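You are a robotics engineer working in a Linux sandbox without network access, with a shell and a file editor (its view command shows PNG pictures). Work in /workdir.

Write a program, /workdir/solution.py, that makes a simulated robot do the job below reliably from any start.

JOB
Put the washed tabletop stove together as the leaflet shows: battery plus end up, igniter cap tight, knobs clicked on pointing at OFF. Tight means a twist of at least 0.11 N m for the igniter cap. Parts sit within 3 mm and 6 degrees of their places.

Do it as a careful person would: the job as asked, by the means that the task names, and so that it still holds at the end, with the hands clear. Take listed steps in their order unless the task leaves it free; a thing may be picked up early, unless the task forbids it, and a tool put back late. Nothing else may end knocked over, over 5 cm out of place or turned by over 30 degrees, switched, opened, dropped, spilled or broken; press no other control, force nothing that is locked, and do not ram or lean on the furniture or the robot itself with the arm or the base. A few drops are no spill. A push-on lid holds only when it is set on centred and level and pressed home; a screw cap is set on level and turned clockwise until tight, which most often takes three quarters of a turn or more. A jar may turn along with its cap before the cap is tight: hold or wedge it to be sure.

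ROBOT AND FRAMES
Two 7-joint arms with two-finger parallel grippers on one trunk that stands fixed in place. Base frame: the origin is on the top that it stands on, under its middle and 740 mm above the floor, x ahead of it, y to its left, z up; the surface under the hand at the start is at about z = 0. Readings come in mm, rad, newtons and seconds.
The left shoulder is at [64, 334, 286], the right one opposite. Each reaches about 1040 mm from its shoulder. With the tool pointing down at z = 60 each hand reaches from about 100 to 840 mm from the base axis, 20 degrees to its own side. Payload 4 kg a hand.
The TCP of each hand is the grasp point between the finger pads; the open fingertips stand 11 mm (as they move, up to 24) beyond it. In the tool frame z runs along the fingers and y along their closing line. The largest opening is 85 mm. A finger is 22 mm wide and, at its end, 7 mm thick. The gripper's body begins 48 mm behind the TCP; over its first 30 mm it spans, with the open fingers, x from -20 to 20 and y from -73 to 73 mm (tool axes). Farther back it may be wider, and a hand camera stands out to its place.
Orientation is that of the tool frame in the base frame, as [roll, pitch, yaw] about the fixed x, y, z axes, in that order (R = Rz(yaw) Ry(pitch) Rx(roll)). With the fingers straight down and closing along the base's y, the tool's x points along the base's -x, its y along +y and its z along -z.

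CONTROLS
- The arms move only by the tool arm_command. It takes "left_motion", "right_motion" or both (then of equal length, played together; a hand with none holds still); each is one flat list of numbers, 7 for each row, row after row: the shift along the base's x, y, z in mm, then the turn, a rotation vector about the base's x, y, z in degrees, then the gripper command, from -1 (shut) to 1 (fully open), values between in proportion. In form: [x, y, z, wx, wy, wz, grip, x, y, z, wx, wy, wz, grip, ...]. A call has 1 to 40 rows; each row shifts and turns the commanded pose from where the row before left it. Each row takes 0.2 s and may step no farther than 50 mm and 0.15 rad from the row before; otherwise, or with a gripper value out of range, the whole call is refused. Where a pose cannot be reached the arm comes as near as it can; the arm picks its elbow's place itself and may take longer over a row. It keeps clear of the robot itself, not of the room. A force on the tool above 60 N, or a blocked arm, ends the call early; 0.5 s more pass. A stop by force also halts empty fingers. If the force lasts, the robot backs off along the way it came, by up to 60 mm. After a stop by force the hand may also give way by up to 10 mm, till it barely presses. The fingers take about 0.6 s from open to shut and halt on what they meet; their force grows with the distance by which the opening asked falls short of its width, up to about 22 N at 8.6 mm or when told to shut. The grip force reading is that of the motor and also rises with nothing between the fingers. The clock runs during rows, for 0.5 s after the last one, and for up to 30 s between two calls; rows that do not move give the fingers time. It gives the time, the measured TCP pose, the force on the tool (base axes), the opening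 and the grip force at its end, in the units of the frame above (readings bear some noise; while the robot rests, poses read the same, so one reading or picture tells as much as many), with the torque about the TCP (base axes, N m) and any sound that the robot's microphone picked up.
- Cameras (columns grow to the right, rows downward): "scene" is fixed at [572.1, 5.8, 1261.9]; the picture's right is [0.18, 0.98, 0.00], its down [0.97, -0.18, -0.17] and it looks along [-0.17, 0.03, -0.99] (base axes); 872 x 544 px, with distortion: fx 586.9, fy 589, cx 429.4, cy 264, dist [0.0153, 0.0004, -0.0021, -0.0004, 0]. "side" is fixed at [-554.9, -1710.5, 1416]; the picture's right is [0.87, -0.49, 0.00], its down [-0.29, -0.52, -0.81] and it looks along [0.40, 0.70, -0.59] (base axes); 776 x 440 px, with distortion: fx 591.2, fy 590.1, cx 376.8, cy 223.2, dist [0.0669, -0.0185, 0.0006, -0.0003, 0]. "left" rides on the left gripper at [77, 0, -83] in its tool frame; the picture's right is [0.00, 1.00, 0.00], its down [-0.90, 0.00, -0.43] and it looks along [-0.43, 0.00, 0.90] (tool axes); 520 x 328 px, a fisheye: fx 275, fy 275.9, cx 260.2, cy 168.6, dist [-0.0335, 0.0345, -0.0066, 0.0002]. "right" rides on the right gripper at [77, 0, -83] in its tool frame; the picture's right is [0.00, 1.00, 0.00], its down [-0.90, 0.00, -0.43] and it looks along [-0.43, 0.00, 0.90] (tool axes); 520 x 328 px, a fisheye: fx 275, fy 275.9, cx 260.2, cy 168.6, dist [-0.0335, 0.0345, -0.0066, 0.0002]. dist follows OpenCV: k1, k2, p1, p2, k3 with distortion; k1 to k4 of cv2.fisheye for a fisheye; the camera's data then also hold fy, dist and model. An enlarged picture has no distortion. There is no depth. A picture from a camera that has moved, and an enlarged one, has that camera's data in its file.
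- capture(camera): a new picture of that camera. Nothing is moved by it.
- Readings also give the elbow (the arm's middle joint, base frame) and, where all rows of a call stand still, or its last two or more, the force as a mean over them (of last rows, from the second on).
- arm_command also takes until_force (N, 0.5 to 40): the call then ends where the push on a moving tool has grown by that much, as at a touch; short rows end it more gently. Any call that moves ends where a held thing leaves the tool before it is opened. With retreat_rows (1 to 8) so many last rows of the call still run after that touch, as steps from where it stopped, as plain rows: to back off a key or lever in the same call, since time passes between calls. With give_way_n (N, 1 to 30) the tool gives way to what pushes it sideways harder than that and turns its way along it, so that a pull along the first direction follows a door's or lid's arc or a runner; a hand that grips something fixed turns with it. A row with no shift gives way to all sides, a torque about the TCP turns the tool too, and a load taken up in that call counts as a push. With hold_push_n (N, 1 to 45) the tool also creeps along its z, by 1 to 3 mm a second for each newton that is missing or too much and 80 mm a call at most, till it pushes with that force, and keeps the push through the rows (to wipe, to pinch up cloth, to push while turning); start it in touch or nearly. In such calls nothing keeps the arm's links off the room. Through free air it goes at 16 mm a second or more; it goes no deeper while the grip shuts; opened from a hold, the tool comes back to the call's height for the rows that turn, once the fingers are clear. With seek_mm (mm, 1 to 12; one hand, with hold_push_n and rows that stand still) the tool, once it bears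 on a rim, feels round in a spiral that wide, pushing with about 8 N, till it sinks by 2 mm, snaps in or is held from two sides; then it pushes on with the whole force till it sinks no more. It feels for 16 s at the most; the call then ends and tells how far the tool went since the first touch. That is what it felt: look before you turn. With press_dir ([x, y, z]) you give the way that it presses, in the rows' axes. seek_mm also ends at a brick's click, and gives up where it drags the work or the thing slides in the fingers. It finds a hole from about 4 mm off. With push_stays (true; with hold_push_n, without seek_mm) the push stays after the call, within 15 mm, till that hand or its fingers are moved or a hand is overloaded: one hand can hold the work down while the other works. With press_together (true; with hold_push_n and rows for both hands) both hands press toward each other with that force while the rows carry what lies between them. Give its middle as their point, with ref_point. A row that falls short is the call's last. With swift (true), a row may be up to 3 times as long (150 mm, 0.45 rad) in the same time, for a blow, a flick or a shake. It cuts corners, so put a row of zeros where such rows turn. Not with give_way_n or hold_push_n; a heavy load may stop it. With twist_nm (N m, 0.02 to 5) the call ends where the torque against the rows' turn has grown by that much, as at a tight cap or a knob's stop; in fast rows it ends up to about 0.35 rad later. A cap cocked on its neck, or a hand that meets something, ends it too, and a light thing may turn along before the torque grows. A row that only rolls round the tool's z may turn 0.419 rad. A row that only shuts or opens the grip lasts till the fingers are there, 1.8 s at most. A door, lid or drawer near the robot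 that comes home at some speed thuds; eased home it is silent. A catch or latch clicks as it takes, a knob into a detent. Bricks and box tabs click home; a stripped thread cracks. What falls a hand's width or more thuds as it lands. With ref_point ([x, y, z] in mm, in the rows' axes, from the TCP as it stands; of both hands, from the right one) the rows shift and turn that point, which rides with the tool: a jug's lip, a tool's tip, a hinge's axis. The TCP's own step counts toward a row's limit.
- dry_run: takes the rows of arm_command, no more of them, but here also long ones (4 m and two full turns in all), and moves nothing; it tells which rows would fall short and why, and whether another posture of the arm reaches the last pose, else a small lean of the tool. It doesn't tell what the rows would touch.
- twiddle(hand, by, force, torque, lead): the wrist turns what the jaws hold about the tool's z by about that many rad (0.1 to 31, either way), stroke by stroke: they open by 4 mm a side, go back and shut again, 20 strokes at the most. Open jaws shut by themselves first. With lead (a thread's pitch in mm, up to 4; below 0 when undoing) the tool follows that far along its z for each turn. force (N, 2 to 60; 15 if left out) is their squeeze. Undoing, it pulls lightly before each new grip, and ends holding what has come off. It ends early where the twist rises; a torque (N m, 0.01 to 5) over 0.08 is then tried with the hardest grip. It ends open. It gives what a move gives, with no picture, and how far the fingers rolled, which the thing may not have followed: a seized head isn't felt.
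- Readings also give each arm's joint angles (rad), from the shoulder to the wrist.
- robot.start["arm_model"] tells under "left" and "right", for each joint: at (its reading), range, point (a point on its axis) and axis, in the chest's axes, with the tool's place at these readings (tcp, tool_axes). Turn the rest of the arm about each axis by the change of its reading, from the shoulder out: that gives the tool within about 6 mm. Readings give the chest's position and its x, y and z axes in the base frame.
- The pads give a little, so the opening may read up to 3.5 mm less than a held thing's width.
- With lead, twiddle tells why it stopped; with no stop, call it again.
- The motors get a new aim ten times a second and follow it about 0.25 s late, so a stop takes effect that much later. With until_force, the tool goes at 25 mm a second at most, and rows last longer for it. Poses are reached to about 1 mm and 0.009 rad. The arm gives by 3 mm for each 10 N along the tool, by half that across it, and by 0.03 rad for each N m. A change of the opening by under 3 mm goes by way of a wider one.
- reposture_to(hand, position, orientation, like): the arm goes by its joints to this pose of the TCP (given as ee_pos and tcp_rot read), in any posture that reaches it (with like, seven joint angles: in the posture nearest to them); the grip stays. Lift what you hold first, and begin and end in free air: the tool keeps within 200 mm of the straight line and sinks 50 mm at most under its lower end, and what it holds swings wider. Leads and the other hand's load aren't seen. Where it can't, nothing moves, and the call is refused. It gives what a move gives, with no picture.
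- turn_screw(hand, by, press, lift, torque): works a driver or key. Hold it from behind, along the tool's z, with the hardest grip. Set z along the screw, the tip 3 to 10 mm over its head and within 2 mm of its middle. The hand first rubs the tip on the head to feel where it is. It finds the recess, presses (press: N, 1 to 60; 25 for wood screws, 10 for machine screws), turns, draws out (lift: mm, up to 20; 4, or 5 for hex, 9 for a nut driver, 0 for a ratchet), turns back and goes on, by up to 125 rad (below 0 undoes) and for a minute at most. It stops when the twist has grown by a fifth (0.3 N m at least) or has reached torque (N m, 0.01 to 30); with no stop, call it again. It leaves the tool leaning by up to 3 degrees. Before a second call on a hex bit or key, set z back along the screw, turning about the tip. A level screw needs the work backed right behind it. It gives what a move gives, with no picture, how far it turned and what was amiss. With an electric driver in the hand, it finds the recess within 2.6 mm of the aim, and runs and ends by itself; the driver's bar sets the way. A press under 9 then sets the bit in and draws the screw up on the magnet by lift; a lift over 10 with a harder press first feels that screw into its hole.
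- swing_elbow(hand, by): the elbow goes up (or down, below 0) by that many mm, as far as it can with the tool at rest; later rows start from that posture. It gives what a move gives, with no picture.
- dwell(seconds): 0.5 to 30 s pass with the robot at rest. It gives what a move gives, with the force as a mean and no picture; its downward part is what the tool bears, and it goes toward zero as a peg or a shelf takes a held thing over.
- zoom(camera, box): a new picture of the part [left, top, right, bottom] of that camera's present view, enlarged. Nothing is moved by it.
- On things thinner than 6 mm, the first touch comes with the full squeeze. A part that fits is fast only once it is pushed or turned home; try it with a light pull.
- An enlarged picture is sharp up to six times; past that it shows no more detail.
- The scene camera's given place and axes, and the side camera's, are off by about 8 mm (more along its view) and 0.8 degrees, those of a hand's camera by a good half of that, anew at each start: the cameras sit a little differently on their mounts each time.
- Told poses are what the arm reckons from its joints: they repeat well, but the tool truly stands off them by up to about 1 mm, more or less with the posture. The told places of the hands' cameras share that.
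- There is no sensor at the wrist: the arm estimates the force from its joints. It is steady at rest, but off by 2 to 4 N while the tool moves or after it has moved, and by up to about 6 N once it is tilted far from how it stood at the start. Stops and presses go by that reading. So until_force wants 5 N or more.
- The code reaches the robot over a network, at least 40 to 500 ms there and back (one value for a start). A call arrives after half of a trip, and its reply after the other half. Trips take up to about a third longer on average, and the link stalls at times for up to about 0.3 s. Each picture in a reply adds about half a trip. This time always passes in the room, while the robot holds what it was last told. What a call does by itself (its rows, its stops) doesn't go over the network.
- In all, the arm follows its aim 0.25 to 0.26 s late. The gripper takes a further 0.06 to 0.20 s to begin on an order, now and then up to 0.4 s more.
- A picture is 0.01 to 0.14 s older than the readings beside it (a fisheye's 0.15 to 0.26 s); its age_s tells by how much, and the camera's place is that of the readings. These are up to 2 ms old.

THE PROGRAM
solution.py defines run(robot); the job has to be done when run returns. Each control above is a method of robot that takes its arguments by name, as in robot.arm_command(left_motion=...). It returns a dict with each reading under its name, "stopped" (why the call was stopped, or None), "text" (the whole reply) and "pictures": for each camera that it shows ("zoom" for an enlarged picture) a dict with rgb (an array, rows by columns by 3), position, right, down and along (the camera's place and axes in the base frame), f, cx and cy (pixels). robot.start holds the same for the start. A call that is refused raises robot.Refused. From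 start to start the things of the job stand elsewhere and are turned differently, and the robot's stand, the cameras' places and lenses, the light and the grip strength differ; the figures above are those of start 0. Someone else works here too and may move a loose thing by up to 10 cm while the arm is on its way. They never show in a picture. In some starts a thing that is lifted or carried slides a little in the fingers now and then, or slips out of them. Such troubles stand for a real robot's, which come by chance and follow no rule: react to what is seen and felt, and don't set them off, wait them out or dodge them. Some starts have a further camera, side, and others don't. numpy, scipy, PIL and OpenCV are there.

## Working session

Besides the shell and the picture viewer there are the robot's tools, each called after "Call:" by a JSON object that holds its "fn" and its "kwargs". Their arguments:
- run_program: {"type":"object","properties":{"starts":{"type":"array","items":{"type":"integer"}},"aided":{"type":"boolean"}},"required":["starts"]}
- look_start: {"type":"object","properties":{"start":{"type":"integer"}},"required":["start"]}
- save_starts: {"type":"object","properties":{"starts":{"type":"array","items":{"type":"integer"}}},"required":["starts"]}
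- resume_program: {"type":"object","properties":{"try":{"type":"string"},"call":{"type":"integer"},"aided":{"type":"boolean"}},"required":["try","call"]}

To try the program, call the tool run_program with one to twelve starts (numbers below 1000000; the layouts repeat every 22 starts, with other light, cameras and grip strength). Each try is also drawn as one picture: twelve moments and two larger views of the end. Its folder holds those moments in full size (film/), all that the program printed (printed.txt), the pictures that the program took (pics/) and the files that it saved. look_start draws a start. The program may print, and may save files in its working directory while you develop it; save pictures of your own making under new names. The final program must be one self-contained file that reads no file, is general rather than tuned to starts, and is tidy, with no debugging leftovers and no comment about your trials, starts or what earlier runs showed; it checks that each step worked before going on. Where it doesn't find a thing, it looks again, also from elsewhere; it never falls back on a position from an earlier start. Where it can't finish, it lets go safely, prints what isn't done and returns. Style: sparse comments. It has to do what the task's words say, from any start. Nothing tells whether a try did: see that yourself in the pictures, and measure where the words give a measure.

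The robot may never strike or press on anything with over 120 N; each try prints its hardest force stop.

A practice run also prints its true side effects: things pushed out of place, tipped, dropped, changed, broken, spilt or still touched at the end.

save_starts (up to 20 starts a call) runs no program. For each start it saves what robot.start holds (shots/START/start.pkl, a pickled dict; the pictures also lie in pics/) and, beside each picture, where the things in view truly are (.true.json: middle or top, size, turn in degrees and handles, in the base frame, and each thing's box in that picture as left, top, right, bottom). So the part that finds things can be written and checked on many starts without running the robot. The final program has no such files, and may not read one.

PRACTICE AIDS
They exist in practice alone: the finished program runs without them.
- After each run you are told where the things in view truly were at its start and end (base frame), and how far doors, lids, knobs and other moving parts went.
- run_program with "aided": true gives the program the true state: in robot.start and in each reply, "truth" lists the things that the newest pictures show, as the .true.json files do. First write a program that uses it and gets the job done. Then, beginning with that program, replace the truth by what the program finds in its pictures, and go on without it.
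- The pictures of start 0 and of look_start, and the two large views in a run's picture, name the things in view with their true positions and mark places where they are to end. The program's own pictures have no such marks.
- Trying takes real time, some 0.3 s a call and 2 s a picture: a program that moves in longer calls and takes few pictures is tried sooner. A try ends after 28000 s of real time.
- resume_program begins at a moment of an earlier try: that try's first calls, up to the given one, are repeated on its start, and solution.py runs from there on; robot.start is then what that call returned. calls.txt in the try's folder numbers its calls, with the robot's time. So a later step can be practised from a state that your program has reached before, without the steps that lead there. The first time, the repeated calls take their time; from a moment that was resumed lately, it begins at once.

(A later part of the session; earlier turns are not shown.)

```bash
cd /workdir && cat dev/p3_arm.py
```

```text
# ---------------------------------------------------------------- arms

UPPER_ARM, FOREARM, WRIST = 420.8, 314.3, 309.5
JOINT_LIMITS = np.array([2.95, 2.1, 2.95, 2.5, 2.95, 2.0, 2.98])
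ROW_MM, ROW_DEGREES = 45, 8.4
Route = namedtuple('Route', 'legs swept joints')


class Trouble(Exception):
    pass


def heading_of(tool):
    """The bearing of the hand's camera side."""
    return bearing(tool[:3, 1]) + 90


def between(a, b, mm=ROW_MM, degrees=ROW_DEGREES):
    """Poses after a up to b, no farther apart than the given steps."""
    step = step_between(a, b)
    count = int(np.ceil(max(norm(step[:3]) / mm, norm(step[3:]) / degrees, 1e-6)))
    return [nudged(a, step * (i + 1) / count) for i in range(count)]


def gap_between(balls, others):
    return (norm(balls[:, None, :3] - others[:, :3], axis=2) - balls[:, 3:] - others[:, 3]).min()


class Arm:
    """One arm: its kinematics, its readings and its rows. Joint angles have the same signs on both sides."""

    def __init__(self, robot, readings, name):
        self.robot, self.readings, self.name = robot, readings, name
        self.side = 1 if name == 'left' else -1
        self.signs = np.array([-1, 1, 1, 1, 1, 1, 1] if name == 'left' else [1, 1, -1, 1, -1, 1, -1])
        self.shoulder = np.array([60, 330 * self.side, 285.8])
        self.width = 85

    def reading(self, name):
        return np.array(self.readings[f'{self.name}_{name}'], float)

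    @property
    def tool(self):
        return pose_of(self.reading('ee_pos'), Rotation.from_euler('xyz', self.reading('tcp_rot')).as_matrix())

    @property
    def joints(self):
        return self.reading('joint angles') * self.signs

    @property
    def opening(self):
        return float(np.clip(self.reading('opening'), 0, 85))

    def to_wrist(self, tool):
        return tool[:3, 3] - WRIST * tool[:3, 2] - self.shoulder

    def polar_pose(self, azimuth, radius, z, twist=0):
        return shift(*self.shoulder[:2], z) @ turn('z', azimuth) @ shift(radius) @ turn('z', twist) @ DOWN

    def posture(self, tool):
        """Joint angles with the elbow on top."""
        w = self.to_wrist(tool)
        bend = np.arccos(np.clip((w @ w - UPPER_ARM ** 2 - FOREARM ** 2) / (2 * UPPER_ARM * FOREARM), -1, 1))
        pitch = (np.arctan2(norm(w[:2]), w[2])
                 - np.arctan2(FOREARM * np.sin(bend), UPPER_ARM + FOREARM * np.cos(bend)))
        rest = turn('y', -np.degrees(pitch + bend)) @ turn('z', -bearing(w)) @ tool @ turn('z', 180)
        roll = wrap(bearing(rest[:3, 2]), 180)
        rest = turn('z', -roll) @ rest
        return np.array([np.radians(bearing(w)), pitch, 0, bend, np.radians(roll),
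                         np.arctan2(rest[0, 2], rest[2, 2]), np.arctan2(rest[1, 0], rest[1, 1])])

    def strain(self, tool):
        """0 for an easy pose, rising to 1 at the end of what the joints allow."""
        q = self.posture(tool)
        twist = abs(wrap(heading_of(tool) - np.degrees(q[0])))
        return max(0, (abs(q[0]) - 1.8) / 0.7, (0.25 - q[1]) / 0.17, (q[3] - 2.3) / 0.18, (0.8 - q[3]) / 0.5,
                   (abs(q[4]) - 0.6) / 0.8, (abs(q[5]) - 1.7) / 0.25, (twist - 110) / 52, (abs(q[6]) - 2.3) / 0.55)

    def chain(self, q):
        """Elbow, wrist, tool pose and Jacobian."""
        frame, points, axes = shift(*self.shoulder), [], []
        for angle, axis, length in zip(np.degrees(q), 'zyzyzyz', (0, 0, UPPER_ARM, 0, FOREARM, 0, WRIST)):
            points.append(frame[:3, 3])
            axes.append(frame[:3, 'xyz'.index(axis)])
            frame = frame @ turn(axis, angle) @ shift(z=length)
        jacobian = np.c_[np.cross(axes, frame[:3, 3] - np.array(points)), np.degrees(axes)].T
        return points[3], points[5], frame @ turn('z', 180), jacobian

    def follow(self, q, goal):
        """The joint angles that a row leads to: the arm moves its joints as little as it can."""
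        for gain in (0.5, 1, 1):
            _, _, tool, jacobian = self.chain(q)
            q = q + gain * np.linalg.lstsq(jacobian, step_between(tool, goal), rcond=None)[0]
        return q

    def link_balls(self, q):
        elbow, wrist, _, _ = self.chain(q)
        return np.vstack([np.linspace([*self.shoulder, 62], [*elbow, 62], 8)[1:],
                          np.linspace([*elbow, 56], [*wrist, 52], 7)[1:]])

    def balls(self, q=None):
        q = self.joints if q is None else q
        return np.vstack([self.link_balls(q), carried(self.chain(q)[2], hand_balls(round(self.opening)))])

    def call(self, control, **arguments):
        self.readings.update({'heard': '', **getattr(self.robot, control)(**arguments)})
        return self.readings['stopped']

    def rows(self, steps, **options):
        """Plays the steps and returns why they were stopped, if they were."""
        for i in range(0, len(steps), 40):
            motion = [float(v) for step in steps[i:i + 40] for v in (*step, self.width / 42.5 - 1)]
            stopped = self.call('arm_command', **{f'{self.name}_motion': motion}, **options)
            if stopped:
                return stopped
        return None

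    def glide(self, *goals, mm=ROW_MM, rest=0, **options):
        poses = [self.tool]
        for goal in goals:
            poses += between(poses[-1], goal, mm)
        return self.rows([step_between(a, b) for a, b in zip(poses, poses[1:])] + [np.zeros(6)] * rest, **options)

    def is_at(self, goal):
        return norm(step_between(self.tool, goal)) < 6

    def move(self, *goals, mm=ROW_MM, rest=0):
        """Glides through free air, where nothing should hold the arm up."""
        stopped = self.glide(*goals, mm=mm, rest=rest)
        if stopped or not self.is_at(goals[-1]):
            raise Trouble(stopped or f'the {self.name} arm fell short')

    def grip(self, width):
        self.width = width
        self.rows([np.zeros(6)])

    def roll(self, degrees):
        """Turns the hand clockwise about its own axis."""
        count = int(abs(degrees) / ROW_DEGREES) + 1
        return self.rows([np.r_[0, 0, 0, self.tool[:3, 2] * degrees / count]] * count)

    def reposture(self, tool):
        return self.call('reposture_to', hand=self.name, position=tool[:3, 3].tolist(),
                         orientation=Rotation.from_matrix(tool[:3, :3]).as_euler('xyz').tolist(),
                         like=(self.posture(tool) * self.signs).tolist())


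class Room:
    """What stands in the way. Outside the area that the things span there may be walls, or clutter on the right."""

    def __init__(self):
        self.things = []
        pole = [(-160 * t, 0, 0, 22, 60 + 610 * t, 150 + 610 * t) for t in np.linspace(0, 1, 9)]
        bracket = [(x, 0, 0, r, 0, 122) for x, r in ((-75, 38), (-35, 34), (0, 48), (45, 34))]
        self.mast = Thing('mast', shift(), Shape(pole + bracket + [(-140, 0, 0, 75, 700, 960)]))
        self.pillars = Thing('pillars', shift(), Shape([(60, y, 0, 52, 0, 345) for y in (-330, 330)]))
        self.parked = {side: Thing('upper arm', shift(60, 330 * side), Shape(
            [(0, side * z / 4, 0, 60, 225 + z, 325 + z) for z in range(0, 400, 50)])) for side in (-1, 1)}
        self.place_walls(0)

    def of_kind(self, kind):
        return [t for t in self.things if t.kind == kind]

    def tall_things(self, arm):
        return [self.mast, self.parked[-arm.side]] + self.of_kind('leaflet')

    def place_walls(self, margin):
        points = np.vstack([(600, 402), (0, -402)]
                           + [carried(t.pose, t.shape.edges()[:, :3])[:, :2] + margin for t in self.things])
        self.corner, self.right_edge = points.max(0), points[:, 1].min() - 2 * margin

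    def gap(self, balls, skip=(), among=None):
        gaps = [(self.corner - balls[:, :2] - balls[:, 3:]).min()]
        for t in among or [self.mast, self.pillars] + self.things:
            near = balls[norm(balls[:, :3] - t.middle(), axis=1) - balls[:, 3] < t.shape.reach + 25]
            if len(near) and t not in skip:
                gaps.append((t.distance(near[:, :3]) - near[:, 3]).min())
        return min(gaps)

    def columns(self, skip=()):
        """Upright cylinders (x, y, radius, top) that cover everything."""
        columns = [self.mast.shape.tubes[:, [0, 1, 3, 5]], self.pillars.shape.tubes[:, [0, 1, 3, 5]],
                   [(300, self.right_edge - 10040, 10000, 140)]]
        for t in self.things:
            if t.kind in ('stove', 'leaflet'):
                x0, x1, y0, y1 = t.shape.boxes[0, 1:5]
                grid = product(np.linspace(x0 + 15, x1 - 15, 10), np.linspace(y0 + 15, y1 - 15, 10))
                tops = carried(t.pose, [(x, y, t.shape.height, 22) for x, y in grid])
                columns.append(tops[:, [0, 1, 3, 2]])
            elif t not in skip:
                top = carried(t.pose, [(0, 0, 0), (0, 0, t.shape.height)])[:, 2].max()
                lying = np.sin(np.radians(tilt_of(t.pose)))
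                columns.append([(*t.middle()[:2], t.shape.radius + lying * t.shape.height / 2,
                                 top + lying * t.shape.radius)])
        return np.vstack(columns)


def load_balls(shape, pose):
    """Balls that cover the footprint of a held part."""
    size = min(shape.radius, 9)
    rings = [around(r, z, int(r / 3) + 1) for r in np.arange(shape.radius - size, -0.1, -28)
             for z in {size, max(size, shape.height - size)}]
    return carried(pose, np.insert(np.vstack(rings), 3, size, axis=1))


def headroom(balls, columns, margin):
    """How far the balls are above the columns that come within the margin of them."""
    near = norm(balls[:, None, :2] - columns[:, :2], axis=2) < balls[:, 3:] + columns[:, 2] + margin
    return np.where(near, balls[:, 2:3] - balls[:, 3:] - columns[:, 3], 1e3).min()


def arc(arm, start, goal, cruise):
    """Tool poses that take the wrist round the shoulder, at the cruise radius if there is one.

    This way the last joint never winds up.
    """
    ends = []
    for tool in (start, goal):
        w, heading = arm.to_wrist(tool), heading_of(tool)
        lean = step_between(DOWN, turn('z', -heading) @ tool)[3:]
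        ends.append(np.r_[bearing(w), norm(w[:2]), tool[2, 3], wrap(heading - bearing(w)), lean])
    stops = np.linspace(*ends, 8)[[0, 1, 6, 7] if cruise else [0, 7]]
    stops[1:-1, 1] = cruise
    poses = [start]
    for a, b in zip(stops, stops[1:]):
        change = b - a
        length = np.hypot(np.radians(change[0]) * (a[1] + b[1]) / 2, change[1])
        count = int(max(length / 36, np.hypot(change[0] + change[3], norm(change[4:])) / 8)) + 1
        for azimuth, radius, z, twist, *lean in np.linspace(a, b, count + 1)[1:]:
            tool = turn('z', azimuth + twist) @ nudged(DOWN, np.r_[0, 0, 0, lean])
            tool[:3, 3] = *(arm.polar_pose(azimuth, radius, 0)[:2, 3] + WRIST * tool[:2, 2]), z
            poses.append(tool)
    return poses


def plan_route(room, arm, q, start, goal, balls, skip=()):
    """The lowest free way for the balls that ride on the tool.

    Gives legs of poses, with the elbow to be put back on top between them, and the space swept; or None.
    """
    columns, options = room.columns(skip), []
    tall = columns[:, 3] > 270
    for cruise in (0, 290, 350, 410, 470, 530):
        poses = arc(arm, start, goal, cruise)
        margins = np.clip([min(apart(p, start), apart(p, goal)) for p in poses], 2, 22)
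        lifts = [max(0, 18 - headroom(carried(p, balls), columns[~tall], m)) for p, m in zip(poses, margins)]
        z = np.array([p[2, 3] for p in poses])
        needed, index = z + lifts, np.arange(len(z))
        heights = np.max([z] + [needed[i] - 25 * np.maximum(abs(index - i) - 1, 0) for i in np.nonzero(lifts)[0]], 0)
        poses = [shift(z=h - p[2, 3]) @ p for p, h in zip(poses, heights)]
        options.append((heights.max() + 8 * len(poses), [start] + poses + [goal]))
        if not any(lifts) and len(poses) < 5:
            break
    for _, poses in sorted(options, key=lambda option: option[0]):
        poses = [p for a, b in zip(poses, poses[1:]) if not np.allclose(a, b, atol=1e-4) for p in between(a, b)]
        route = rehearse(room, arm, q, poses or [goal], balls)
        if route:
            return route
    return None


def rehearse(room, arm, q, poses, balls):
    fixed = room.tall_things(arm)

    def gap(spheres, obstacles):
        return room.gap(spheres, among=obstacles)

    def sound(angles, tool):
        elbow, _, reached, _ = arm.chain(angles)
        return (norm(step_between(reached, tool)) < 1 and (abs(angles) < JOINT_LIMITS).all() and angles[3] > 0.15
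                and gap(arm.link_balls(angles), fixed) > least_arm
                and norm(elbow - arm.chain(arm.posture(tool))[0]) < 170 and abs(angles[2]) < 1.4)

    least_arm = min(5, gap(arm.link_balls(q), fixed) - 2)
    least_hand = min(2, gap(carried(arm.chain(q)[2], balls), fixed + [room.pillars]) - 2)
    legs, swept = [[]], []
    for tool in poses:
        after = arm.follow(q, tool)
        if not sound(after, tool):
            after = arm.follow(arm.posture(arm.chain(q)[2]), tool)
            legs.append([])
            if not sound(after, tool) or after[1] < 0.03 or len(legs) > 6:
                return None
        if gap(carried(tool, balls), fixed + [room.pillars]) < least_hand:
            return None
        q = after
        legs[-1].append(tool)
        swept += [arm.link_balls(q), carried(tool, balls[balls[:, 3] > 8])]
    return Route(legs, np.vstack(swept), q)
```

```bash
cd /workdir && cat dev/p2_vision.py
```

```text
# ---------------------------------------------------------------- vision

ON_LEVEL = (10, 10, 0.3, 0.01, 0.01, 10)
RAY_STEPS = np.array([2.5, 4.5, 7, 10, 13, 17, 21, 26, 31, 37, 43, 50, 58, 67, 77, 88, 100, 115, 135, 160])


def ramp(value, low, high):
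    return np.clip((value - low) / (high - low), 0, 1)


def colour_match(name, tone):
    """How well log colours, taken against the colour of the table nearby, match a named paint."""
    red, green, blue = (tone[..., i] for i in range(3))
    warm, yellow = red - green, green - blue
    return {
        'red': lambda: ramp(warm - yellow, 0.12, 0.26) * ramp(warm, -0.06, 0.02),
        'green': lambda: ramp(yellow - warm, 0.06, 0.14) * ramp(warm, -0.02, -0.07) * ramp(yellow, -0.25, -0.1),
        'bare': lambda: ramp(yellow - warm, 0.4, 0.2),
        'brass': lambda: ramp(yellow, 0.1, 0.3) * ramp(warm, 0.25, 0.1),
        'dark': lambda: ramp(red, -0.35, -0.65) * ramp(warm + yellow, 0.05, -0.15),
        'glossy': lambda: (0.3 + 0.7 * ramp(red, -0.35, -0.65)) * ramp(warm + yellow, 0.05, -0.15),
        'pale': lambda: ramp(warm, 0.2, -0.05) * ramp(green, -1, -0.6),
        'grey': lambda: ramp(warm + yellow, -0.1, -0.3) * ramp(green, -0.8, -0.5),
        'mirror': lambda: 0.4 + 0.6 * ramp(warm + yellow, -0.1, -0.3),
        'table': lambda: ramp(np.hypot(warm, yellow), 0.24, 0.14),
    }[name]()


def directions(log_picture):
    """Edge normals as unit vectors of the doubled angle, fading where the picture is flat."""
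    gx, gy = (cv2.Sobel(log_picture, cv2.CV_32F, *d, scale=1 / 8) for d in ((1, 0), (0, 1)))
    ones = np.ones(3, np.float32)
    xx, yy, xy = (gx * gx) @ ones, (gy * gy) @ ones, (gx * gy) @ ones
    return np.dstack([xx - yy, 2 * xy]) / (xx + yy + 0.07 ** 2)[..., None]


def doubled(normals):
    return np.stack([normals[..., 0] ** 2 - normals[..., 1] ** 2, 2 * normals[..., 0] * normals[..., 1]], -1)


def sample(picture, pixels):
    grid = np.atleast_2d(pixels.astype(np.float32).reshape(len(pixels), -1, 2))
    values = cv2.remap(picture, grid, None, cv2.INTER_LINEAR, borderMode=cv2.BORDER_REPLICATE)
    return values.reshape(*pixels.shape[:-1], -1)


def shaded(points, eye, balls, margin=0):
    """Which points lie behind a ball as seen from eye."""
    balls = np.reshape(balls, (-1, 4))
    rays = (points - eye) / norm(points - eye, axis=1, keepdims=True)
    along = np.maximum(rays @ (balls[:, :3] - eye).T, 0)
    return (((balls[:, :3] - eye) ** 2).sum(1) - along ** 2 < (balls[:, 3] + margin) ** 2).any(1)


class View:
    """An enlarged picture, which is free of distortion. Fingers and the balls of arms may hide parts of it."""

    def __init__(self, camera, picture, holder, fingers=(), balls=()):
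        self.camera, self.holder, self.fingers, self.balls = camera, holder, list(fingers), balls
        self.f, self.centre = picture['f'], np.array([picture['cx'], picture['cy']])
        self.rgb = cv2.GaussianBlur(picture['rgb'].astype(np.float32), (0, 0), 0.7)
        self.size = np.array(self.rgb.shape[1::-1])
        self.tone = np.log(self.rgb + 12)
        self.tone -= self.table_tones(cv2.resize(self.tone, None, fx=0.2, fy=0.2, interpolation=cv2.INTER_AREA))

    def table_tones(self, tones):
        hue = tones[..., :2] - tones[..., 1:]
        wood = ((hue > [0.14, 0.1]) & (hue < [0.6, 0.7])).all(2)
        if wood.mean() > min(0.33, self.camera.table_share):
            self.camera.table_tone, self.camera.table_share = np.median(tones[wood], 0), wood.mean()
        usual = self.camera.table_tone
        weight = (norm(hue - (usual[:2] - usual[1:]), axis=2) < 0.13).astype(np.float32)
        local = (cv2.GaussianBlur((tones - usual) * weight[..., None], (0, 0), 6)
                 / (cv2.GaussianBlur(weight, (0, 0), 6)[..., None] + 0.02))
        return cv2.resize(usual + local, tuple(self.size.tolist()))

    @property
    def pose(self):
        return self.holder @ self.camera.mount

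    def project(self, points):
        q = carried(inv(self.pose), points)
        return q[..., :2] / np.maximum(q[..., 2:], 1) * self.f + self.centre

    def normals(self, points, tangents):
        along = self.project(points + 0.1 * tangents) - self.project(points)
        return along[..., ::-1] * [1, -1] / (norm(along, axis=-1, keepdims=True) + 1e-9)

    def inside(self, points, margin=4):
        pixels = self.project(points)
        return ((pixels > margin) & (pixels < self.size - 1 - margin)).all(-1)

    def scale(self, point):
        """Pixels for each mm at that point."""
        return self.f / max(30, carried(inv(self.pose), point)[2])

    def onto_level(self, points, z):
        eye = self.pose[:3, 3]
        return eye + (points - eye) * (z - eye[2]) / (points[..., 2:] - eye[2])

    def point_at(self, pixel, z):
        return self.onto_level(carried(self.pose, np.r_[(pixel - self.centre) / self.f, 1]), z)

    def unhidden(self, points, things):
        towards = self.pose[:3, 3] - points
        towards /= norm(towards, axis=1, keepdims=True)
        probes = points[:, None] + towards[:, None] * RAY_STEPS[:, None]
        free = np.ones(probes.shape[:2], bool)
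        for thing in things:
            near = (norm(probes - thing.middle(), axis=2) < thing.shape.reach) & free.all(1, keepdims=True)
            if near.any():
                free[near] = thing.distance(probes[near]) > (1.5 if thing.kind == 'fingers' else -0.25)
        return free.all(1)

    def own_edges(self, thing, marks=True):
        eye = carried(inv(thing.pose), self.pose[:3, 3])
        edges = moved_edges(thing.pose, thing.shape.edges(eye, marks))
        return edges[self.unhidden(edges[:, :3], [thing])]

    def in_sight(self, points, others=()):
        seen = self.inside(points) & ~shaded(points, self.pose[:3, 3], self.balls)
        seen[seen] = self.unhidden(points[seen], [*self.fingers, *others])
        return seen

    def shows(self, paint, points):
        return colour_match(paint, sample(self.tone, self.project(points))).mean(-1)

    def edge_offsets(self, edges, reach):
        """For each model edge point: how many pixels off the nearest clear edge lies, and how clear it is."""
        pixels, normals = self.project(edges[:, :3]), self.normals(edges[:, :3], edges[:, 3:])
        steps = np.arange(-reach - 1.5, reach + 1.6, 0.5)
        line = pixels[:, None] + normals[:, None] * steps[:, None]
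        sideways = (normals[:, ::-1] * [1, -1])[:, None]
        left, middle, right = (sample(self.rgb, line + k * sideways) for k in (-1, 0, 1))
        profile = (left + middle + right) / 3
        slope = norm(profile[:, 2:] - profile[:, :-2], axis=2)
        across = norm(right - left, axis=2)[:, 2:-2] / 2
        inner, steps = slope[:, 1:-1], steps[2:-2]
        peaks = (inner >= slope[:, :-2]) & (inner > slope[:, 2:]) & (across < 0.55 * inner + 1)
        clear = peaks * ramp(inner / (profile[:, 2:-2].mean(2) + 40), 0.025, 0.25) ** 0.5
        rows, best = np.arange(len(edges)), (clear * np.exp(-0.7 * (steps / reach) ** 2)).argmax(1)
        a, b, c = (slope[rows, best + k] for k in range(3))
        return steps[best] + 0.25 * np.clip((a - c) / (a - 2 * b + c - 1e-9), -1, 1), clear[rows, best], normals


def fit(views, things, spread, slack, others=(), camera_spread=(1e-4,) * 6, frame=None):
    """Moves the things as one, and the camera on its mount, till their edges lie on the pictures' edges.

    The spreads tell how unsure each of the frame's six freedoms is; slack is how many mm the edges may be off.
    """
    prior = 1 / np.r_[spread, camera_spread].astype(float) ** 2
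    origin = shift(*things[0].pose[:3, 3]) if frame is None else frame
    total, seen = np.zeros(12), {}
    for stage, share in enumerate((1, 0.6, 0.35, 0.15, 0)):
        rows = []
        for view in views:
            if stage in (0, 3):
                parts = [(t, view.own_edges(t)) for t in things]
                seen[view] = moved_edges(inv(origin), np.vstack(
                    [e[view.in_sight(e[:, :3], [o for o in (*things, *others) if o is not t])] for t, e in parts]))
            edges = moved_edges(origin, seen[view])
            if len(edges) < 8:
                continue
            reach = max(2.0, share * slack * view.scale(edges[:, :3].mean(0)))
            offsets, clear, normals = view.edge_offsets(edges, reach)
            q = carried(inv(view.pose), edges[:, :3])
            local = np.c_[normals, -(normals * q[:, :2]).sum(1) / q[:, 2]] * view.f / q[:, 2:]
            pull = local @ view.pose[:3, :3].T @ origin[:3, :3]
            rows.append(np.c_[pull, np.radians(np.cross(seen[view][:, :3], pull)),
                              -local, -np.radians(np.cross(q, local)), offsets, clear, np.full(len(q), reach)])
        if not rows:
            return
        rows = np.vstack(rows)
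        jacobian, (offsets, clear, reach) = rows[:, :12], rows[:, 12:].T
        step = np.zeros(12)
        for i in range(6):
            weights = 0.15 * clear / (1 + ((offsets - jacobian @ step) / np.maximum(1, reach * 0.7 ** i)) ** 2) ** 2
            step = np.linalg.solve(jacobian.T * weights @ jacobian + np.diag(prior),
                                   jacobian.T * weights @ offsets - prior * total)
        total += step
        motion = origin @ nudged(shift(), step[:6]) @ inv(origin)
        origin = motion @ origin
        for t in things:
            t.pose = motion @ t.pose
        views[0].camera.mount = views[0].camera.mount @ nudged(shift(), step[6:])


def appraise(view, thing, others=(), paint_weight=0.85):
    """From 0 to 1, how well the picture shows the thing in its pose."""
    edges = view.own_edges(thing)
    edges = edges[view.unhidden(edges[:, :3], others)]
    seen = view.in_sight(edges[:, :3])
    if seen.sum() < 20:
        return 0.0
    allowed = max(1.0, 0.45 * view.scale(thing.middle()))
    offsets, clear, _ = view.edge_offsets(edges[seen], allowed + 0.5)
    score = np.mean(ramp(clear, 0, 0.4) * (abs(offsets) < allowed)) * ramp(seen.mean(), 0.1, 0.45)
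    for name, points in thing.shape.paints:
        points = carried(thing.pose, points)
        seen = view.in_sight(points, [thing, *others])
        if seen.mean() > 0.12:
            score *= 1 - paint_weight * ramp(view.shows(name, points[seen]), 0.65, 0.1)
    return float(score)


class Level:
    """The picture laid flat on a level plane round a point."""

    def __init__(self, view, middle, extent):
        self.view, self.middle = view, middle
        self.cell = max(0.7, extent / 290)
        self.half = int(extent / self.cell)
        to_base = np.array([[self.cell, 0, middle[0] - self.half * self.cell],
                            [0, self.cell, middle[1] - self.half * self.cell], [0, 0, middle[2]], [0, 0, 1]])
        lens = np.array([[view.f, 0, view.centre[0]], [0, view.f, view.centre[1]], [0, 0, 1]])
        smooth = cv2.GaussianBlur(view.tone, (0, 0), 0.5 * self.cell * view.scale(middle))
        self.tone = cv2.warpPerspective(smooth, lens @ inv(view.pose)[:3] @ to_base, (2 * self.half + 1,) * 2,
                                        flags=cv2.INTER_LINEAR | cv2.WARP_INVERSE_MAP)
        self.directions = cv2.split(directions(self.tone))
        self.paint = lru_cache(None)(lambda name: colour_match(name, self.tone))

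    def correlate(self, picture, points, weights):
        cells = np.round((self.view.onto_level(points, self.middle[2]) - self.middle)[:, :2] / self.cell).astype(int)
        size = min(abs(cells).max(), self.half)
        cells = np.clip(cells, -size, size) + size
        kernel = np.zeros((2 * size + 1,) * 2, np.float32)
        np.add.at(kernel, (cells[:, 1], cells[:, 0]), weights / len(points))
        return cv2.filter2D(picture, -1, kernel, borderType=cv2.BORDER_CONSTANT)

    def likely_places(self, thing, reach):
        """Poses, shifted by up to reach, in which the thing's rims and paints match, with how well they do."""
        edges = self.view.own_edges(thing, marks=False)
        along = np.subtract(*(self.view.onto_level(edges[:, :3] + k * edges[:, 3:], self.middle[2]) for k in (0.1, 0)))
        wanted = -doubled(along / (norm(along, axis=1, keepdims=True) + 1e-9))
        match = np.maximum(sum(self.correlate(self.directions[i], edges[:, :3], wanted[:, i]) for i in (0, 1)), 0)
        for name, points in thing.shape.paints:
            points = carried(thing.pose, points)
            points = points[self.view.unhidden(points, [thing])]
            if len(points):
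                match *= 0.3 + 0.7 * self.correlate(self.paint(name), points, 1.0)
        match = cv2.GaussianBlur(match, (0, 0), 0.7)
        peaks = np.argwhere((match == cv2.dilate(match, np.ones((9, 9), np.uint8))) & (match > 0.14))
        offsets = (peaks[:, ::-1] - self.half) * self.cell
        return [(match[tuple(peak)], shift(*offset) @ thing.pose) for peak, offset in zip(peaks, offsets)
                if abs(offset).max() <= reach]


def best_poses(view, poses, edges, paints=(), blur=0.4):
    """The poses sorted by how well these edges and paints show in them; blur is in mm."""
    poses = np.array(poses)

    def placed(points, origin=1):
        return points @ poses[:, :3, :3].transpose(0, 2, 1) + origin * poses[:, None, :3, 3]

    points = placed(edges[:, :3])
    wanted = doubled(view.normals(points, placed(edges[:, 3:], 0)))
    found = cv2.GaussianBlur(directions(view.tone), (0, 0), max(0.3, blur * view.scale(points[0].mean(0))))
    scores = ((sample(found, view.project(points)) * wanted).sum(2) * view.inside(points)).mean(1)
    for name, spots in paints:
        scores += 0.5 * view.shows(name, placed(spots))
    return poses[np.argsort(-scores)]


def find(view, kind, poses, reach, count=1, others=(), spread=ON_LEVEL, plausible=bool):
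    """Things of that kind near any of these poses, the best first."""
    levels, places, found = {}, [], []
    for guess in (Thing(kind, pose) for pose in poses):
        middle = np.r_[guess.middle()[:2], np.median(view.own_edges(guess, marks=False)[:, 2])]
        key = tuple(np.round(middle / 12))
        if key not in levels:
            levels[key] = Level(view, middle, reach + guess.shape.reach)
        places += levels[key].likely_places(guess, reach)
    guesses = (Thing(kind, pose) for _, pose in sorted(places, key=lambda place: -place[0])[:150])
    for thing in islice(filter(plausible, guesses), count + 1 + min(len(poses), 6)):
        shape = thing.shape
        if len(shape.marks):
            rims_only = Thing(kind, thing.pose, Shape(shape.tubes, rims=[shape.rims]))
            fit([view], [rims_only], spread, 2.5, others)
            turned = [rims_only.pose @ turn('z', a) for a in range(360)]
            thing.pose = best_poses(view, turned, shape.marks, shape.mark_paints)[0]
        fit([view], [thing], spread, 2.5, others)
        thing.score, thing.view = appraise(view, thing, others), view
        found.append(thing)
    return sorted(found, key=lambda t: -t.score)


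class Camera:
    """The scene camera, or the one that rides on an arm."""

    def __init__(self, robot, name, arms, arm=None):
        self.robot, self.name, self.arms, self.arm = robot, name, arms, arm
        picture = robot.start['pictures'][name]
        self.f, self.centre = picture['f'], np.array([picture['cx'], picture['cy']])
        self.size = np.array(picture['rgb'].shape[1::-1])
        axes = Rotation.from_matrix(np.transpose([picture['right'], picture['down'], picture['along']])).as_matrix()
        self.mount = inv(self.holder()) @ pose_of(picture['position'], axes)
        self.table_tone, self.table_share = np.log(np.float32([150, 108, 76])), 0.08

    def holder(self):
        return self.arm.tool if self.arm else shift()

    def pixels(self, points, holder=None):
        q = carried(inv((self.holder() if holder is None else holder) @ self.mount), points)
        aside = norm(q[:, :2], axis=1, keepdims=True) + 1e-9
        spread = np.arctan2(aside, q[:, 2:]) if self.arm else aside / np.maximum(q[:, 2:], 1)
        return self.centre + self.f * spread * q[:, :2] / aside

    def look(self, points):
        pixels = self.pixels(points)
        return self.zoom(pixels.min(0), pixels.max(0))

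    def zoom(self, low, high):
        limit = self.centre * [0.12, 0] if self.arm else 0
        low = np.clip(low, limit, self.size - limit - 60)
        high = np.clip(high, low + 60, self.size - limit)
        picture = self.robot.zoom(camera=self.name, box=[int(v) for v in (*low, *high)])['pictures']['zoom']
        fingers = [Thing('fingers', self.arm.tool, finger_shape(self.arm.opening))] if self.arm else []
        balls = np.vstack([arm.balls() for arm in self.arms if arm is not self.arm])
        return View(self, picture, self.holder(), fingers, balls)
```

```bash
cd /workdir && cat dev/p1_geom.py; cat dev/harness.py; cat dev/ed.py
```

```text
"""Puts the washed tabletop stove together in the order of its leaflet.

Lengths are in mm, angles in degrees (joints in rad), poses are 4 x 4 matrices in the base frame.
"""
from collections import namedtuple
from contextlib import suppress
from functools import lru_cache
from itertools import islice, product

import cv2
import numpy as np
from numpy.linalg import inv, norm
from scipy.spatial.transform import Rotation


# ---------------------------------------------------------------- poses

def shift(x=0.0, y=0.0, z=0.0):
    pose = np.eye(4)
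    pose[:3, 3] = x, y, z
    return pose


def turn(axis, degrees):
    i, j = {'x': (1, 2), 'y': (2, 0), 'z': (0, 1)}[axis]
    c, s = np.cos(np.radians(degrees)), np.sin(np.radians(degrees))
    pose = np.eye(4)
    pose[i, i], pose[i, j], pose[j, i], pose[j, j] = c, -s, s, c
    return pose


def pose_of(position, axes):
    pose = shift(*position)
    pose[:3, :3] = axes
    return pose


def nudged(pose, step):
    """The pose after a shift and a rotation vector about its own origin, both in base axes."""
    return pose_of(pose[:3, 3] + step[:3], cv2.Rodrigues(np.radians(step[3:]))[0] @ pose[:3, :3])


def step_between(a, b):
    return np.r_[b[:3, 3] - a[:3, 3], Rotation.from_matrix(b[:3, :3] @ a[:3, :3].T).as_rotvec(degrees=True)]


def carried(pose, points):
    """Moves rows of x, y, z; further columns (a radius) stay."""
    out = np.array(points, float)
    out[..., :3] = out[..., :3] @ pose[:3, :3].T + pose[:3, 3]
    return out


def wrap(angle, period=360):
    return (angle + period / 2) % period - period / 2


def bearing(vector):
    return np.degrees(np.arctan2(vector[1], vector[0]))


def yaw_of(pose):
    return bearing(pose[:3, 1]) - 90


def tilt_of(pose):
    return np.degrees(np.arccos(np.clip(pose[2, 2], -1, 1)))


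def apart(a, b):
    return norm(a[:2, 3] - b[:2, 3])


def around(radius, z, count=24):
    a = np.linspace(0, 2 * np.pi, count, endpoint=False)
    return np.c_[radius * np.cos(a), radius * np.sin(a), np.full(count, z)]


# ---------------------------------------------------------------- shapes

def circle(radius, z, x=0.0, y=0.0):
    """Edges are rows of a point and its tangent."""
    unit = around(1, 0, int(np.clip(2.5 * radius, 20, 100)))
    return np.c_[unit * radius + [x, y, z], -unit[:, 1], unit[:, 0], unit[:, 2]]


def outline(*corners, spacing=2.0):
    parts = []
    for a, b in zip(np.array(corners[:-1], float), np.array(corners[1:], float)):
        count = int(max(3, norm(b - a) / spacing))
        t = np.linspace(0, 1, count + 2)[1:-1, None]
        parts.append(np.c_[a + t * (b - a), np.tile((b - a) / norm(b - a), (count, 1))])
    return np.vstack(parts)


def rectangle(x0, x1, y0, y1, z, spacing=2.0):
    return outline((x0, y0, z), (x1, y0, z), (x1, y1, z), (x0, y1, z), (x0, y0, z), spacing=spacing)


def moved_edges(pose, edges):
    return np.c_[carried(pose, edges[:, :3]), edges[:, 3:] @ pose[:3, :3].T]


class Shape:
    """A body of upright tubes (x, y, bore, radius, z0, z1) and boxes (yaw, x0, x1, y0, y1, z0, z1).

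    Rims, sides and paints look the same at any yaw; marks and mark paints show the yaw.
    """

    def __init__(self, tubes=(), boxes=(), rims=(), marks=(), sides=(), paints=(), mark_paints=()):
        self.tubes = np.array(tubes, float).reshape(-1, 6)
        self.boxes = np.array(boxes, float).reshape(-1, 7)
        self.rims = np.vstack([np.zeros((0, 6)), *rims])
        self.marks = np.vstack([np.zeros((0, 6)), *marks])
        self.sides, self.paints, self.mark_paints = sides, list(paints), list(mark_paints)
        reach = np.r_[np.hypot(*self.tubes[:, :2].T) + self.tubes[:, 3],
                      np.hypot(abs(self.boxes[:, 1:3]).max(1), abs(self.boxes[:, 3:5]).max(1))]
        self.radius = reach.max(initial=0)
        self.height = np.r_[self.tubes[:, 5], self.boxes[:, 6]].max(initial=0)
        self.reach = np.hypot(self.radius, self.height / 2 - self.boxes[:, 5].min(initial=0)) + 2

    def distance(self, points):
        x, y, z = (points[..., i, None] for i in range(3))
        cx, cy, bore, radius, z0, z1 = self.tubes.T
        r = np.hypot(x - cx, y - cy)
        to_tubes = [np.maximum(r - radius, np.where(bore > 0, bore, -1e3) - r), np.maximum(z0 - z, z - z1)]
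        yaw, x0, x1, y0, y1, z0, z1 = self.boxes.T
        c, s = np.cos(np.radians(yaw)), np.sin(np.radians(yaw))
        u, v = c * x + s * y, c * y - s * x
        to_boxes = [np.maximum(x0 - u, u - x1), np.maximum(y0 - v, v - y1), np.maximum(z0 - z, z - z1)]
        signed = [norm(np.maximum(d, 0), axis=0) + np.minimum(np.max(d, axis=0), 0) for d in (to_tubes, to_boxes)]
        return np.concatenate(signed, -1).min(-1, initial=1e3)

    def edges(self, eye=(0, 0), marks=True):
        parts = [self.rims, self.marks] if marks else [self.rims]
        for x, y, radius, z0, z1 in self.sides:
            towards = np.arctan2(eye[1] - y, eye[0] - x)
            spread = np.arccos(radius / max(radius, np.hypot(eye[0] - x, eye[1] - y)))
            for a in (towards - spread, towards + spread):
                foot = x + radius * np.cos(a), y + radius * np.sin(a)
                parts.append(outline((*foot, z0), (*foot, z1), spacing=1.5))
        return np.vstack(parts)


class Thing:
    def __init__(self, kind, pose, shape=None):
        self.kind, self.pose, self.shape = kind, pose, shape or SHAPES[kind]
        self.score, self.view, self.fitted = 0.0, None, False

    def distance(self, points):
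        return self.shape.distance(carried(inv(self.pose), points))

    def middle(self):
        return carried(self.pose, [0, 0, self.shape.height / 2])


DECK = 68.0
BURNERS = ((-105, 30), (105, 30))
STEMS = ((-105, -90), (105, -90))
TUBE = (0, -90)
AXES, DIAGONALS = (0, 90, 180, 270), (45, 135, 225, 315)
PEGS = [carried(shift(*burner) @ turn('z', 45), [r, side, 0])[:2]
        for burner in BURNERS for r in (-78, 78) for side in (-6.6, 6.6)]


def spokes(angles, radii, z):
    return np.array([carried(turn('z', a), [r, 0, z]) for a in angles for r in radii])


SHAPES = {
    'drip pan': Shape(
        [(0, 0, 31, 61.6, 0, 4), (0, 0, 58, 62, 2, 16)],
        rims=[circle(62, 16), circle(61.6, 0), circle(31, 4), circle(31, 0)],
        paints=[('glossy', np.vstack([around(38, 4), around(50, 4)]))]),
    'burner head': Shape(
        [(0, 0, 8.6, 25.9, 0, 20.3), (0, 0, 10.8, 15.9, 20.3, 25)],
        rims=[circle(25.9, 20.3), circle(25.9, 0), circle(10.85, 25), circle(15.9, 25), circle(8.6, 20.6)],
        marks=[outline((-5.1, -25.4, 20.3), (-5.1, -18, 20.3), (5.1, -18, 20.3), (5.1, -25.4, 20.3), spacing=1)],
        paints=[('grey', around(22, 20.3)), ('grey', around(13, 25))]),
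    'flame ring': Shape(
        [(0, 0, 17, 25, 0, 13)],
        rims=[circle(25, 13), circle(25, 0), circle(17.65, 13), circle(17, 0)],
        paints=[('brass', around(21.3, 13))]),
    'burner cap': Shape(
        [(0, 0, 0, 25.8, 6.3, 11.5), (0, 0, 0, 24, 6.3, 12), (0, 0, 0, 16, 0, 6.3)],
        rims=[circle(25.8, 11.3), circle(25.7, 6.3)],
        paints=[('glossy', np.vstack([around(20, 12), around(6, 12)]))]),
    'pan support': Shape(
        [(0, 0, 63.8, 71.1, 0, 8)],
        [(a, r0, r1, -2.8, 2.8, z0, z1) for a in DIAGONALS
         for r0, r1, z0, z1 in ((30.5, 75.5, 50, 59.6), (67.5, 75.5, 0, 59), (67.5, 84, 0, 8.5))],
        rims=[circle(71.1, 7.8), circle(63.8, 7.8), circle(71.1, 0), circle(63.8, 0)],
        marks=[moved_edges(turn('z', a), e) for a in DIAGONALS
               for e in (rectangle(30.5, 74.7, -2.7, 2.7, 59.4, spacing=3), rectangle(78, 83.2, -2.7, 2.7, 8.4))],
        paints=[('dark', around(67.5, 8, 48))], mark_paints=[('dark', spokes(DIAGONALS, range(34, 74, 5), 60))]),
    'wok ring': Shape(
        [(0, 0, 52, 60, 0, 17)],
        [(a, r0, r1, -2.9, 2.9, z0, z1) for a in AXES for r0, r1, z0, z1 in ((54, 61, 17, 28), (58, 65, 28, 40))],
        rims=[circle(60.1, 17.1), circle(52, 17.1), circle(60.1, 0), circle(52, 0)],
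        marks=[moved_edges(turn('z', a), e) for a in AXES
               for e in (rectangle(61, 65.7, -2.9, 2.9, 40), outline((60, -2.9, 17), (65.7, -2.9, 39.3)),
                         outline((60, 2.9, 17), (65.7, 2.9, 39.3)))],
        paints=[('dark', around(56, 17, 48))], mark_paints=[('dark', spokes(AXES, (62, 63.5, 65), 40))]),
    'battery': Shape(
        [(0, 0, 0, 7, 0, 48.3), (0, 0, 0, 2.6, 48.3, 50)],
        rims=[circle(6.95, 48.3), circle(7, 34), circle(7, 0), circle(2.6, 50)[::2]], sides=[(0, 0, 7, 0, 36)],
        paints=[('green', np.vstack([around(6.3, z) for z in heights])) for heights in ((5, 10), (20, 27))]
        + [('bare', np.vstack([around(6.3, 40, 12), around(6.3, 45, 12), around(5, 48.3, 12)]))]),
    'holder': Shape(
        [(0, 0, 0, 20, 0, 4), (0, 0, 0, 11.5, 4, 18)],
        rims=[circle(20, 4), circle(11.5, 18), circle(7.7, 17)],
        paints=[('grey', around(16, 4))]),
    'igniter cap': Shape(
        [(0, 0, 0, 16, 0, 27.5), (0, 0, 0, 10, 27.5, 30)],
        rims=[circle(15.9, 27.4), circle(15.9, 0), circle(10, 29.6)], sides=[(0, 0, 16.45, 3, 24)],
        paints=[('red', around(6, 30)), ('dark', around(13.3, 27.5))]),
    'bezel': Shape(
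        [(0, 0, 8.7, 23, 0, 9)],
        rims=[circle(23, 9), circle(9.6, 9)],
        paints=[('mirror', around(16, 9))]),
    'knob': Shape(
        [(0, 0, 0, 18, 0, 12), (0, 0, 0, 17, 12, 13)], [(0, -4.3, 4.3, -16.8, 16.8, 12, 27.7)],
        rims=[circle(17, 12.9), circle(18, 0)], sides=[(0, 0, 18, 0, 11)],
        marks=[rectangle(-1.4, 1.4, 2.9, 15.2, 28.1, spacing=0.8), rectangle(-4.15, 4.15, -16.7, 16.7, 27.5)],
        paints=[('red', around(13, 13))], mark_paints=[('pale', spokes([90], range(5, 14), 28.1))]),
    'burner': Shape(
        [(0, 0, 0, 30, DECK, 72), (0, 0, 0, 8, DECK, 90)],
        rims=[circle(29, 73), circle(30, DECK), circle(6, 91)], sides=[(0, 0, 8, 73, 88)],
        paints=[('pale', around(19, 73))]),
    'stove': Shape(
        [t for x, y in BURNERS for t in ((x, y, 0, 30, DECK, 72), (x, y, 0, 8, DECK, 90),
                                         (x, y - 22.5, 0, 2.5, DECK, 92))]
        + [t for x, y in STEMS for t in ((x, y, 0, 8, DECK, 77), (x, y, 0, 3, DECK, 86))]
        + [(*TUBE, 0, 11, DECK, 90)],
        [(0, -210, 210, -125, 125, 0, DECK)],
        marks=[rectangle(-210, 210, -125, 125, DECK, spacing=8), circle(11, 90, *TUBE), circle(11, DECK, *TUBE)]
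        + [circle(r, z, x, y) for x, y in BURNERS for r, z in ((28.5, 73), (30, DECK), (6, 91), (8, 73))]
        + [circle(r, z, x, y) for x, y in STEMS for r, z in ((8, DECK), (7, 77.4), (2, 87))]
        + [circle(2.6, DECK, x, y)[::2] for x, y in PEGS],
        sides=[(x, y, 8, 73, 88) for x, y in BURNERS] + [(x, y, 3, 78, 85) for x, y in STEMS]
        + [(*TUBE, 11, DECK, 90)]),
    'leaflet': Shape(boxes=[(0, 0, 297, -210, 210, -4, 0)], marks=[rectangle(0, 297, -210, 210, 0, spacing=8)]),
}


# ---------------------------------------------------------------- the hand

DOWN = turn('x', 180)


def tip_length(width):
    """How far the fingertips stand beyond the TCP; they swing on a parallel linkage."""
    return np.sqrt(57.15 ** 2 - (width / 2 - 6.3) ** 2) - 33.2


@lru_cache(None)
def hand_balls(width):
    """Balls (x, y, z, radius) in the tool frame that cover fingers, body, camera and wrist."""
    tip, half = tip_length(width), width / 2
    finger = [(x, half + 3.7, tip - back, 3.7) for x in (-7.3, 0, 7.3) for back in (3.7, 10, 17, 26, 34)]
    finger += [(0, half + 7, tip - back, 7) for back in (14, 23, 32)]
    finger += [(x, half + 14, tip - 47, 13) for x in (-5, 5)]
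    finger += [(0, 33 + half / 2, -66, 21), (0, 20 + 0.6 * half, -42, 15), (0, 17, -68, 21)]
    body = [(0, 0, -100, 42), (0, 0, -135, 46), (-45, 0, -135, 32), (55, 0, -110, 16), (82, 0, -94, 22)]
    wrist = [(50, y, -170, 32) for y in (-25, 25)] + [(0, 0, z, 52) for z in (-180, -225, -270, -310)]
    return np.array([(x, side * y, z, r) for x, y, z, r in finger for side in (-1, 1)] + body + wrist, float)


def finger_shape(width):
    tip, half = tip_length(width), width / 2
    boxes = ((-11, 11, half, half + 7.5, tip - 38, tip), (-8, 8, half + 5, half + 15, tip - 40, tip - 7),
             (-14, 14, half, half + 26, -70, tip - 38), (-20, 20, 0, 60, -90, -50))
    return Shape(boxes=[(a, *box) for a in (0, 180) for box in boxes])


# ================================================================ DEV HARNESS
import pickle, time, traceback, base64, re
np.set_printoptions(precision=1, suppress=True, linewidth=200)
NAMES = {'tabletop stove': 'stove', 'knob bezel': 'bezel', 'stove knob': 'knob'}
LOG = []; OFFLINE = False
def log(*a, show=False):
    line = '%3d %5.0f ' % (TAP.n, TAP.t) + ' '.join(str(x) for x in a)
    LOG.append(line)
    if show or OFFLINE: print(line)
def desc(t): return '%s %s y%.1f t%.1f s%.2f' % (t.kind, t.pose[:3, 3].round(1), yaw_of(t.pose), tilt_of(t.pose), t.score)
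class Tap:
    def __init__(s, robot):
        s.r, s.start, s.Refused = robot, robot.start, robot.Refused
        s.tape, s.cases, s.states, s.n, s.npic, s.t, s.truth = [], [], {}, 0, 0, 0, []
    def __getattr__(s, name):
        def f(**k):
            try: rep = getattr(s.r, name)(**k)
            except s.r.Refused as e:
                s.n += 1; s.tape.append((name, k, str(e))); log('REFUSED', name, e, show=True); raise
            s.n += 1
            light = dict(rep)
            light['pictures'] = {c: {a: b for a, b in p.items() if a != 'rgb'} for c, p in (rep.get('pictures') or {}).items()}
            s.tape.append((name, k, light))
            if name in ('zoom', 'capture'):
                s.npic += 1; s.truth = rep.get('truth') or []
            elif 'time_s' in rep:
                s.t = rep['time_s']
                h = k.get('hand') or ('left' if 'left_motion' in k else 'right')
                extra = [l for l in rep['text'].split('\n') if not re.match(r'(time_s|left_|right_|chest|truth|\w+ joints allow)', l) and l.strip()]
                opts = {a: b for a, b in k.items() if 'motion' not in a and a not in ('hand', 'position', 'orientation', 'like')}
                log('   ', name if name != 'arm_command' else '%dr' % (len(k[h + '_motion']) // 7), h[0].upper(), opts or '', np.array(rep[h + '_ee_pos']),
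                    'F', np.array(rep[h + '_contact_force']), 'Tz %.2f' % rep[h + '_wrist_torque'][2], 'op', rep[h + '_opening'],
                    ('STOP ' + rep['stopped'][:60]) if rep['stopped'] else '', ' | '.join(l for l in extra if not l.startswith('stopped'))[:400])
            return rep
        return f
    def save(s):
        if OFFLINE: return
        start = dict(s.start); start['pictures'] = {c: dict(p, rgb=p['rgb'].shape) for c, p in start.get('pictures', {}).items()}
        pickle.dump(dict(start=start, tape=s.tape, cases=s.cases, states=s.states), open('tape.pkl', 'wb'))
        open('log.txt', 'w').write('\n'.join(LOG) + '\n')
def true_of(t):
    c = [x for x in TAP.truth if NAMES.get(x['name'], x['name']) == t.kind and 'centre' in x]
    if not c: return ''
    x = min(c, key=lambda x: norm(np.array(x['centre']) - t.middle()))
    d = t.middle() - x['centre']
    return ' TRUE d%s y%s t%s z%s' % (d.round(1), x.get('yaw'), x.get('tilt'), x.get('foot_top_z')) if norm(d) < 45 else ''
_view_init = View.__init__
def _vi(s, camera, picture, holder, fingers=(), balls=()):
    _view_init(s, camera, picture, holder, fingers, balls); s.index = TAP.npic - 1
    s.opening = camera.arm.opening if camera.arm else None
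View.__init__ = _vi
def dump_things(job): return [(t.kind, t.pose.copy(), t.score, t.fitted) for t in job.room.things]
def state_of(job):
    return dict(things=dump_things(job), mounts={c.name: (c.mount, c.table_tone, c.f, c.centre, c.size) for c in (job.scene, *job.cameras.values())},
                calibrated=[a.name for a in job.calibrated], corner=job.room.corner, edge=job.room.right_edge, area=job.area, widths=[a.width for a in job.arms])
def restore(job, st):
    job.room.things[:] = []
    for k, p, sc, f in st['things']:
        t = Thing(k, p); t.score, t.fitted = sc, f; job.room.things.append(t)
    for c in (job.scene, *job.cameras.values()): c.mount, c.table_tone, c.f, c.centre, c.size = st['mounts'][c.name]
    job.calibrated = [a for a in job.arms if a.name in st['calibrated']]; job.room.corner = st['corner']; job.room.right_edge = st.get('edge', -500); job.area = st['area']
    job.stove = job.room.of_kind('stove')[0]
    for c in (job.scene, *job.cameras.values()): c.table_share = .33
    for a, w in zip(job.arms, st['widths']): a.width = w
def traced(name, say):
    if not hasattr(Job, name): return
    old = getattr(Job, name)
    def f(job, *a, **k):
        views = [v for v in a if isinstance(v, View)]
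        npic = TAP.npic
        case = dict(fn=name, n=TAP.n, state=state_of(job), readings={x: y for x, y in job.readings.items() if x not in ('pictures', 'text', 'truth')},
                    things=[job.room.things.index(t) for t in a if isinstance(t, Thing) and t in job.room.things],
                    args=[x for x in a if isinstance(x, (int, float, np.ndarray))],
                    held=job.held and (job.held[0].name, job.room.things.index(job.held[1]), job.held[2]))
        res = 'RAISED'
        try:
            res = old(job, *a, **k); return res
        finally:
            if views or (name in ('is_seated',) and TAP.npic > npic):
                case.update(pic=views[0].index if views else npic, truth=TAP.truth); TAP.cases.append(case)
            try: log(name, say(job, res, *a), ('#%d' % views[0].index) if views else '')
            except Exception as e: log(name, 'log failed', repr(e))
    setattr(Job, name, f)
def cal(job, arm): return step_between(shift(77, 0, -83) @ turn('y', -25.45) @ turn('z', 90), job.cameras[arm].mount).round(2).tolist()
traced('take_in', lambda j, r, v, *a: '%s missing %s' % (v.camera.name, j.missing(0.7)))
traced('find_leaflet', lambda j, r: [desc(t) for t in j.room.of_kind('leaflet')])
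traced('calibrate', lambda j, r, arm: '%s ok=%s %s %s%s' % (arm.name, arm in j.calibrated, cal(j, arm), desc(j.stove), true_of(j.stove)))
traced('find_everything', lambda j, r: 'corner %s missing %s\n      ' % (j.room.corner, j.missing()) + '\n      '.join(desc(t) for t in j.room.things))
traced('next_move', lambda j, r, *a: '== %s %s cost %.2f lean %.0f open %d final %s goal %s' % (r[0].arm.name, desc(r[0].part), r[0].cost, 180 - tilt_of(r[0].part.pose @ r[0].grasp.tool), r[0].grasp.opening, r[1], r[0].goal[:3, 3]))
traced('spot_again', lambda j, r, v, t, *a: '%s %s sc %.2f%s' % (r, desc(t), appraise(v, t, j.near(t, 150)), true_of(t)))
traced('sight_load', lambda j, r, v, *a: '%s %s sc %.2f t%.1f slid %s%s' % (r or '', j.held[1].kind, appraise(v, j.held[1]), tilt_of(j.held[1].pose), step_between(inv(j.plan.grasp.tool), j.held[2]), true_of(j.held[1])))
traced('sight_stove', lambda j, r, v, *a: step_between(j.stove.pose, r).round(2).tolist())
traced('lower', lambda j, r, *a: r)
traced('is_seated', lambda j, r, v, t, seat, *a: '%s %s sc %.2f off %s%s' % (r, t.kind, appraise(v, t, j.near(t, 60)), step_between(nearest_alike(j.stove.pose @ seat, PARTS[t.kind].period, t.pose), t.pose), true_of(t)))
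traced('twist_borne', lambda j, r, *a: r)
_attempt = Job.attempt
def _att(job, *a):
    TAP.states[TAP.n] = state_of(job); log('STATE', a[0])
    try: return _attempt(job, *a)
    except Trouble as e:
        log('TROUBLE', e); raise
    finally: TAP.save()
Job.attempt = _att
_run = run
RESUME = None
def experiment(job): job.work()
def run(robot):
    global TAP
    TAP = Tap(robot); t0 = time.process_time()
    try:
        if RESUME:
            st = pickle.loads(base64.b64decode(RESUME))
            TAP.start = dict(TAP.dwell(seconds=0.5))
            TAP.start['pictures'] = {c: dict(f=1, cx=1, cy=1, rgb=np.zeros((2, 2, 3)), right=[1, 0, 0], down=[0, 1, 0], along=[0, 0, 1], position=[0, 0, 0]) for c in ('scene', 'left', 'right')}
            Job.find_everything = lambda job: restore(job, st)
        experiment(Job(TAP))
    except Exception:
        log(traceback.format_exc()[-900:], show=True)
    log('END cpu %.0f pics %d' % (time.process_time() - t0, TAP.npic), show=True)
    TAP.save()

def sub(f, a, b, n=1):
    p='/workdir/dev/'+f; s=open(p).read(); assert s.count(a)>=1, (f,a); assert n==0 or s.count(a)==n,(f,a,s.count(a)); open(p,'w').write(s.replace(a,b))
def between(f, a, b, new):
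    p='/workdir/dev/'+f; s=open(p).read(); i=s.index(a); j=s.index(b,i) if b else len(s); open(p,'w').write(s[:i]+new+s[j:])
P1,P2,P3,P4,P5='p1_geom.py','p2_vision.py','p3_arm.py','p4_scene.py','p5_job.py'
```

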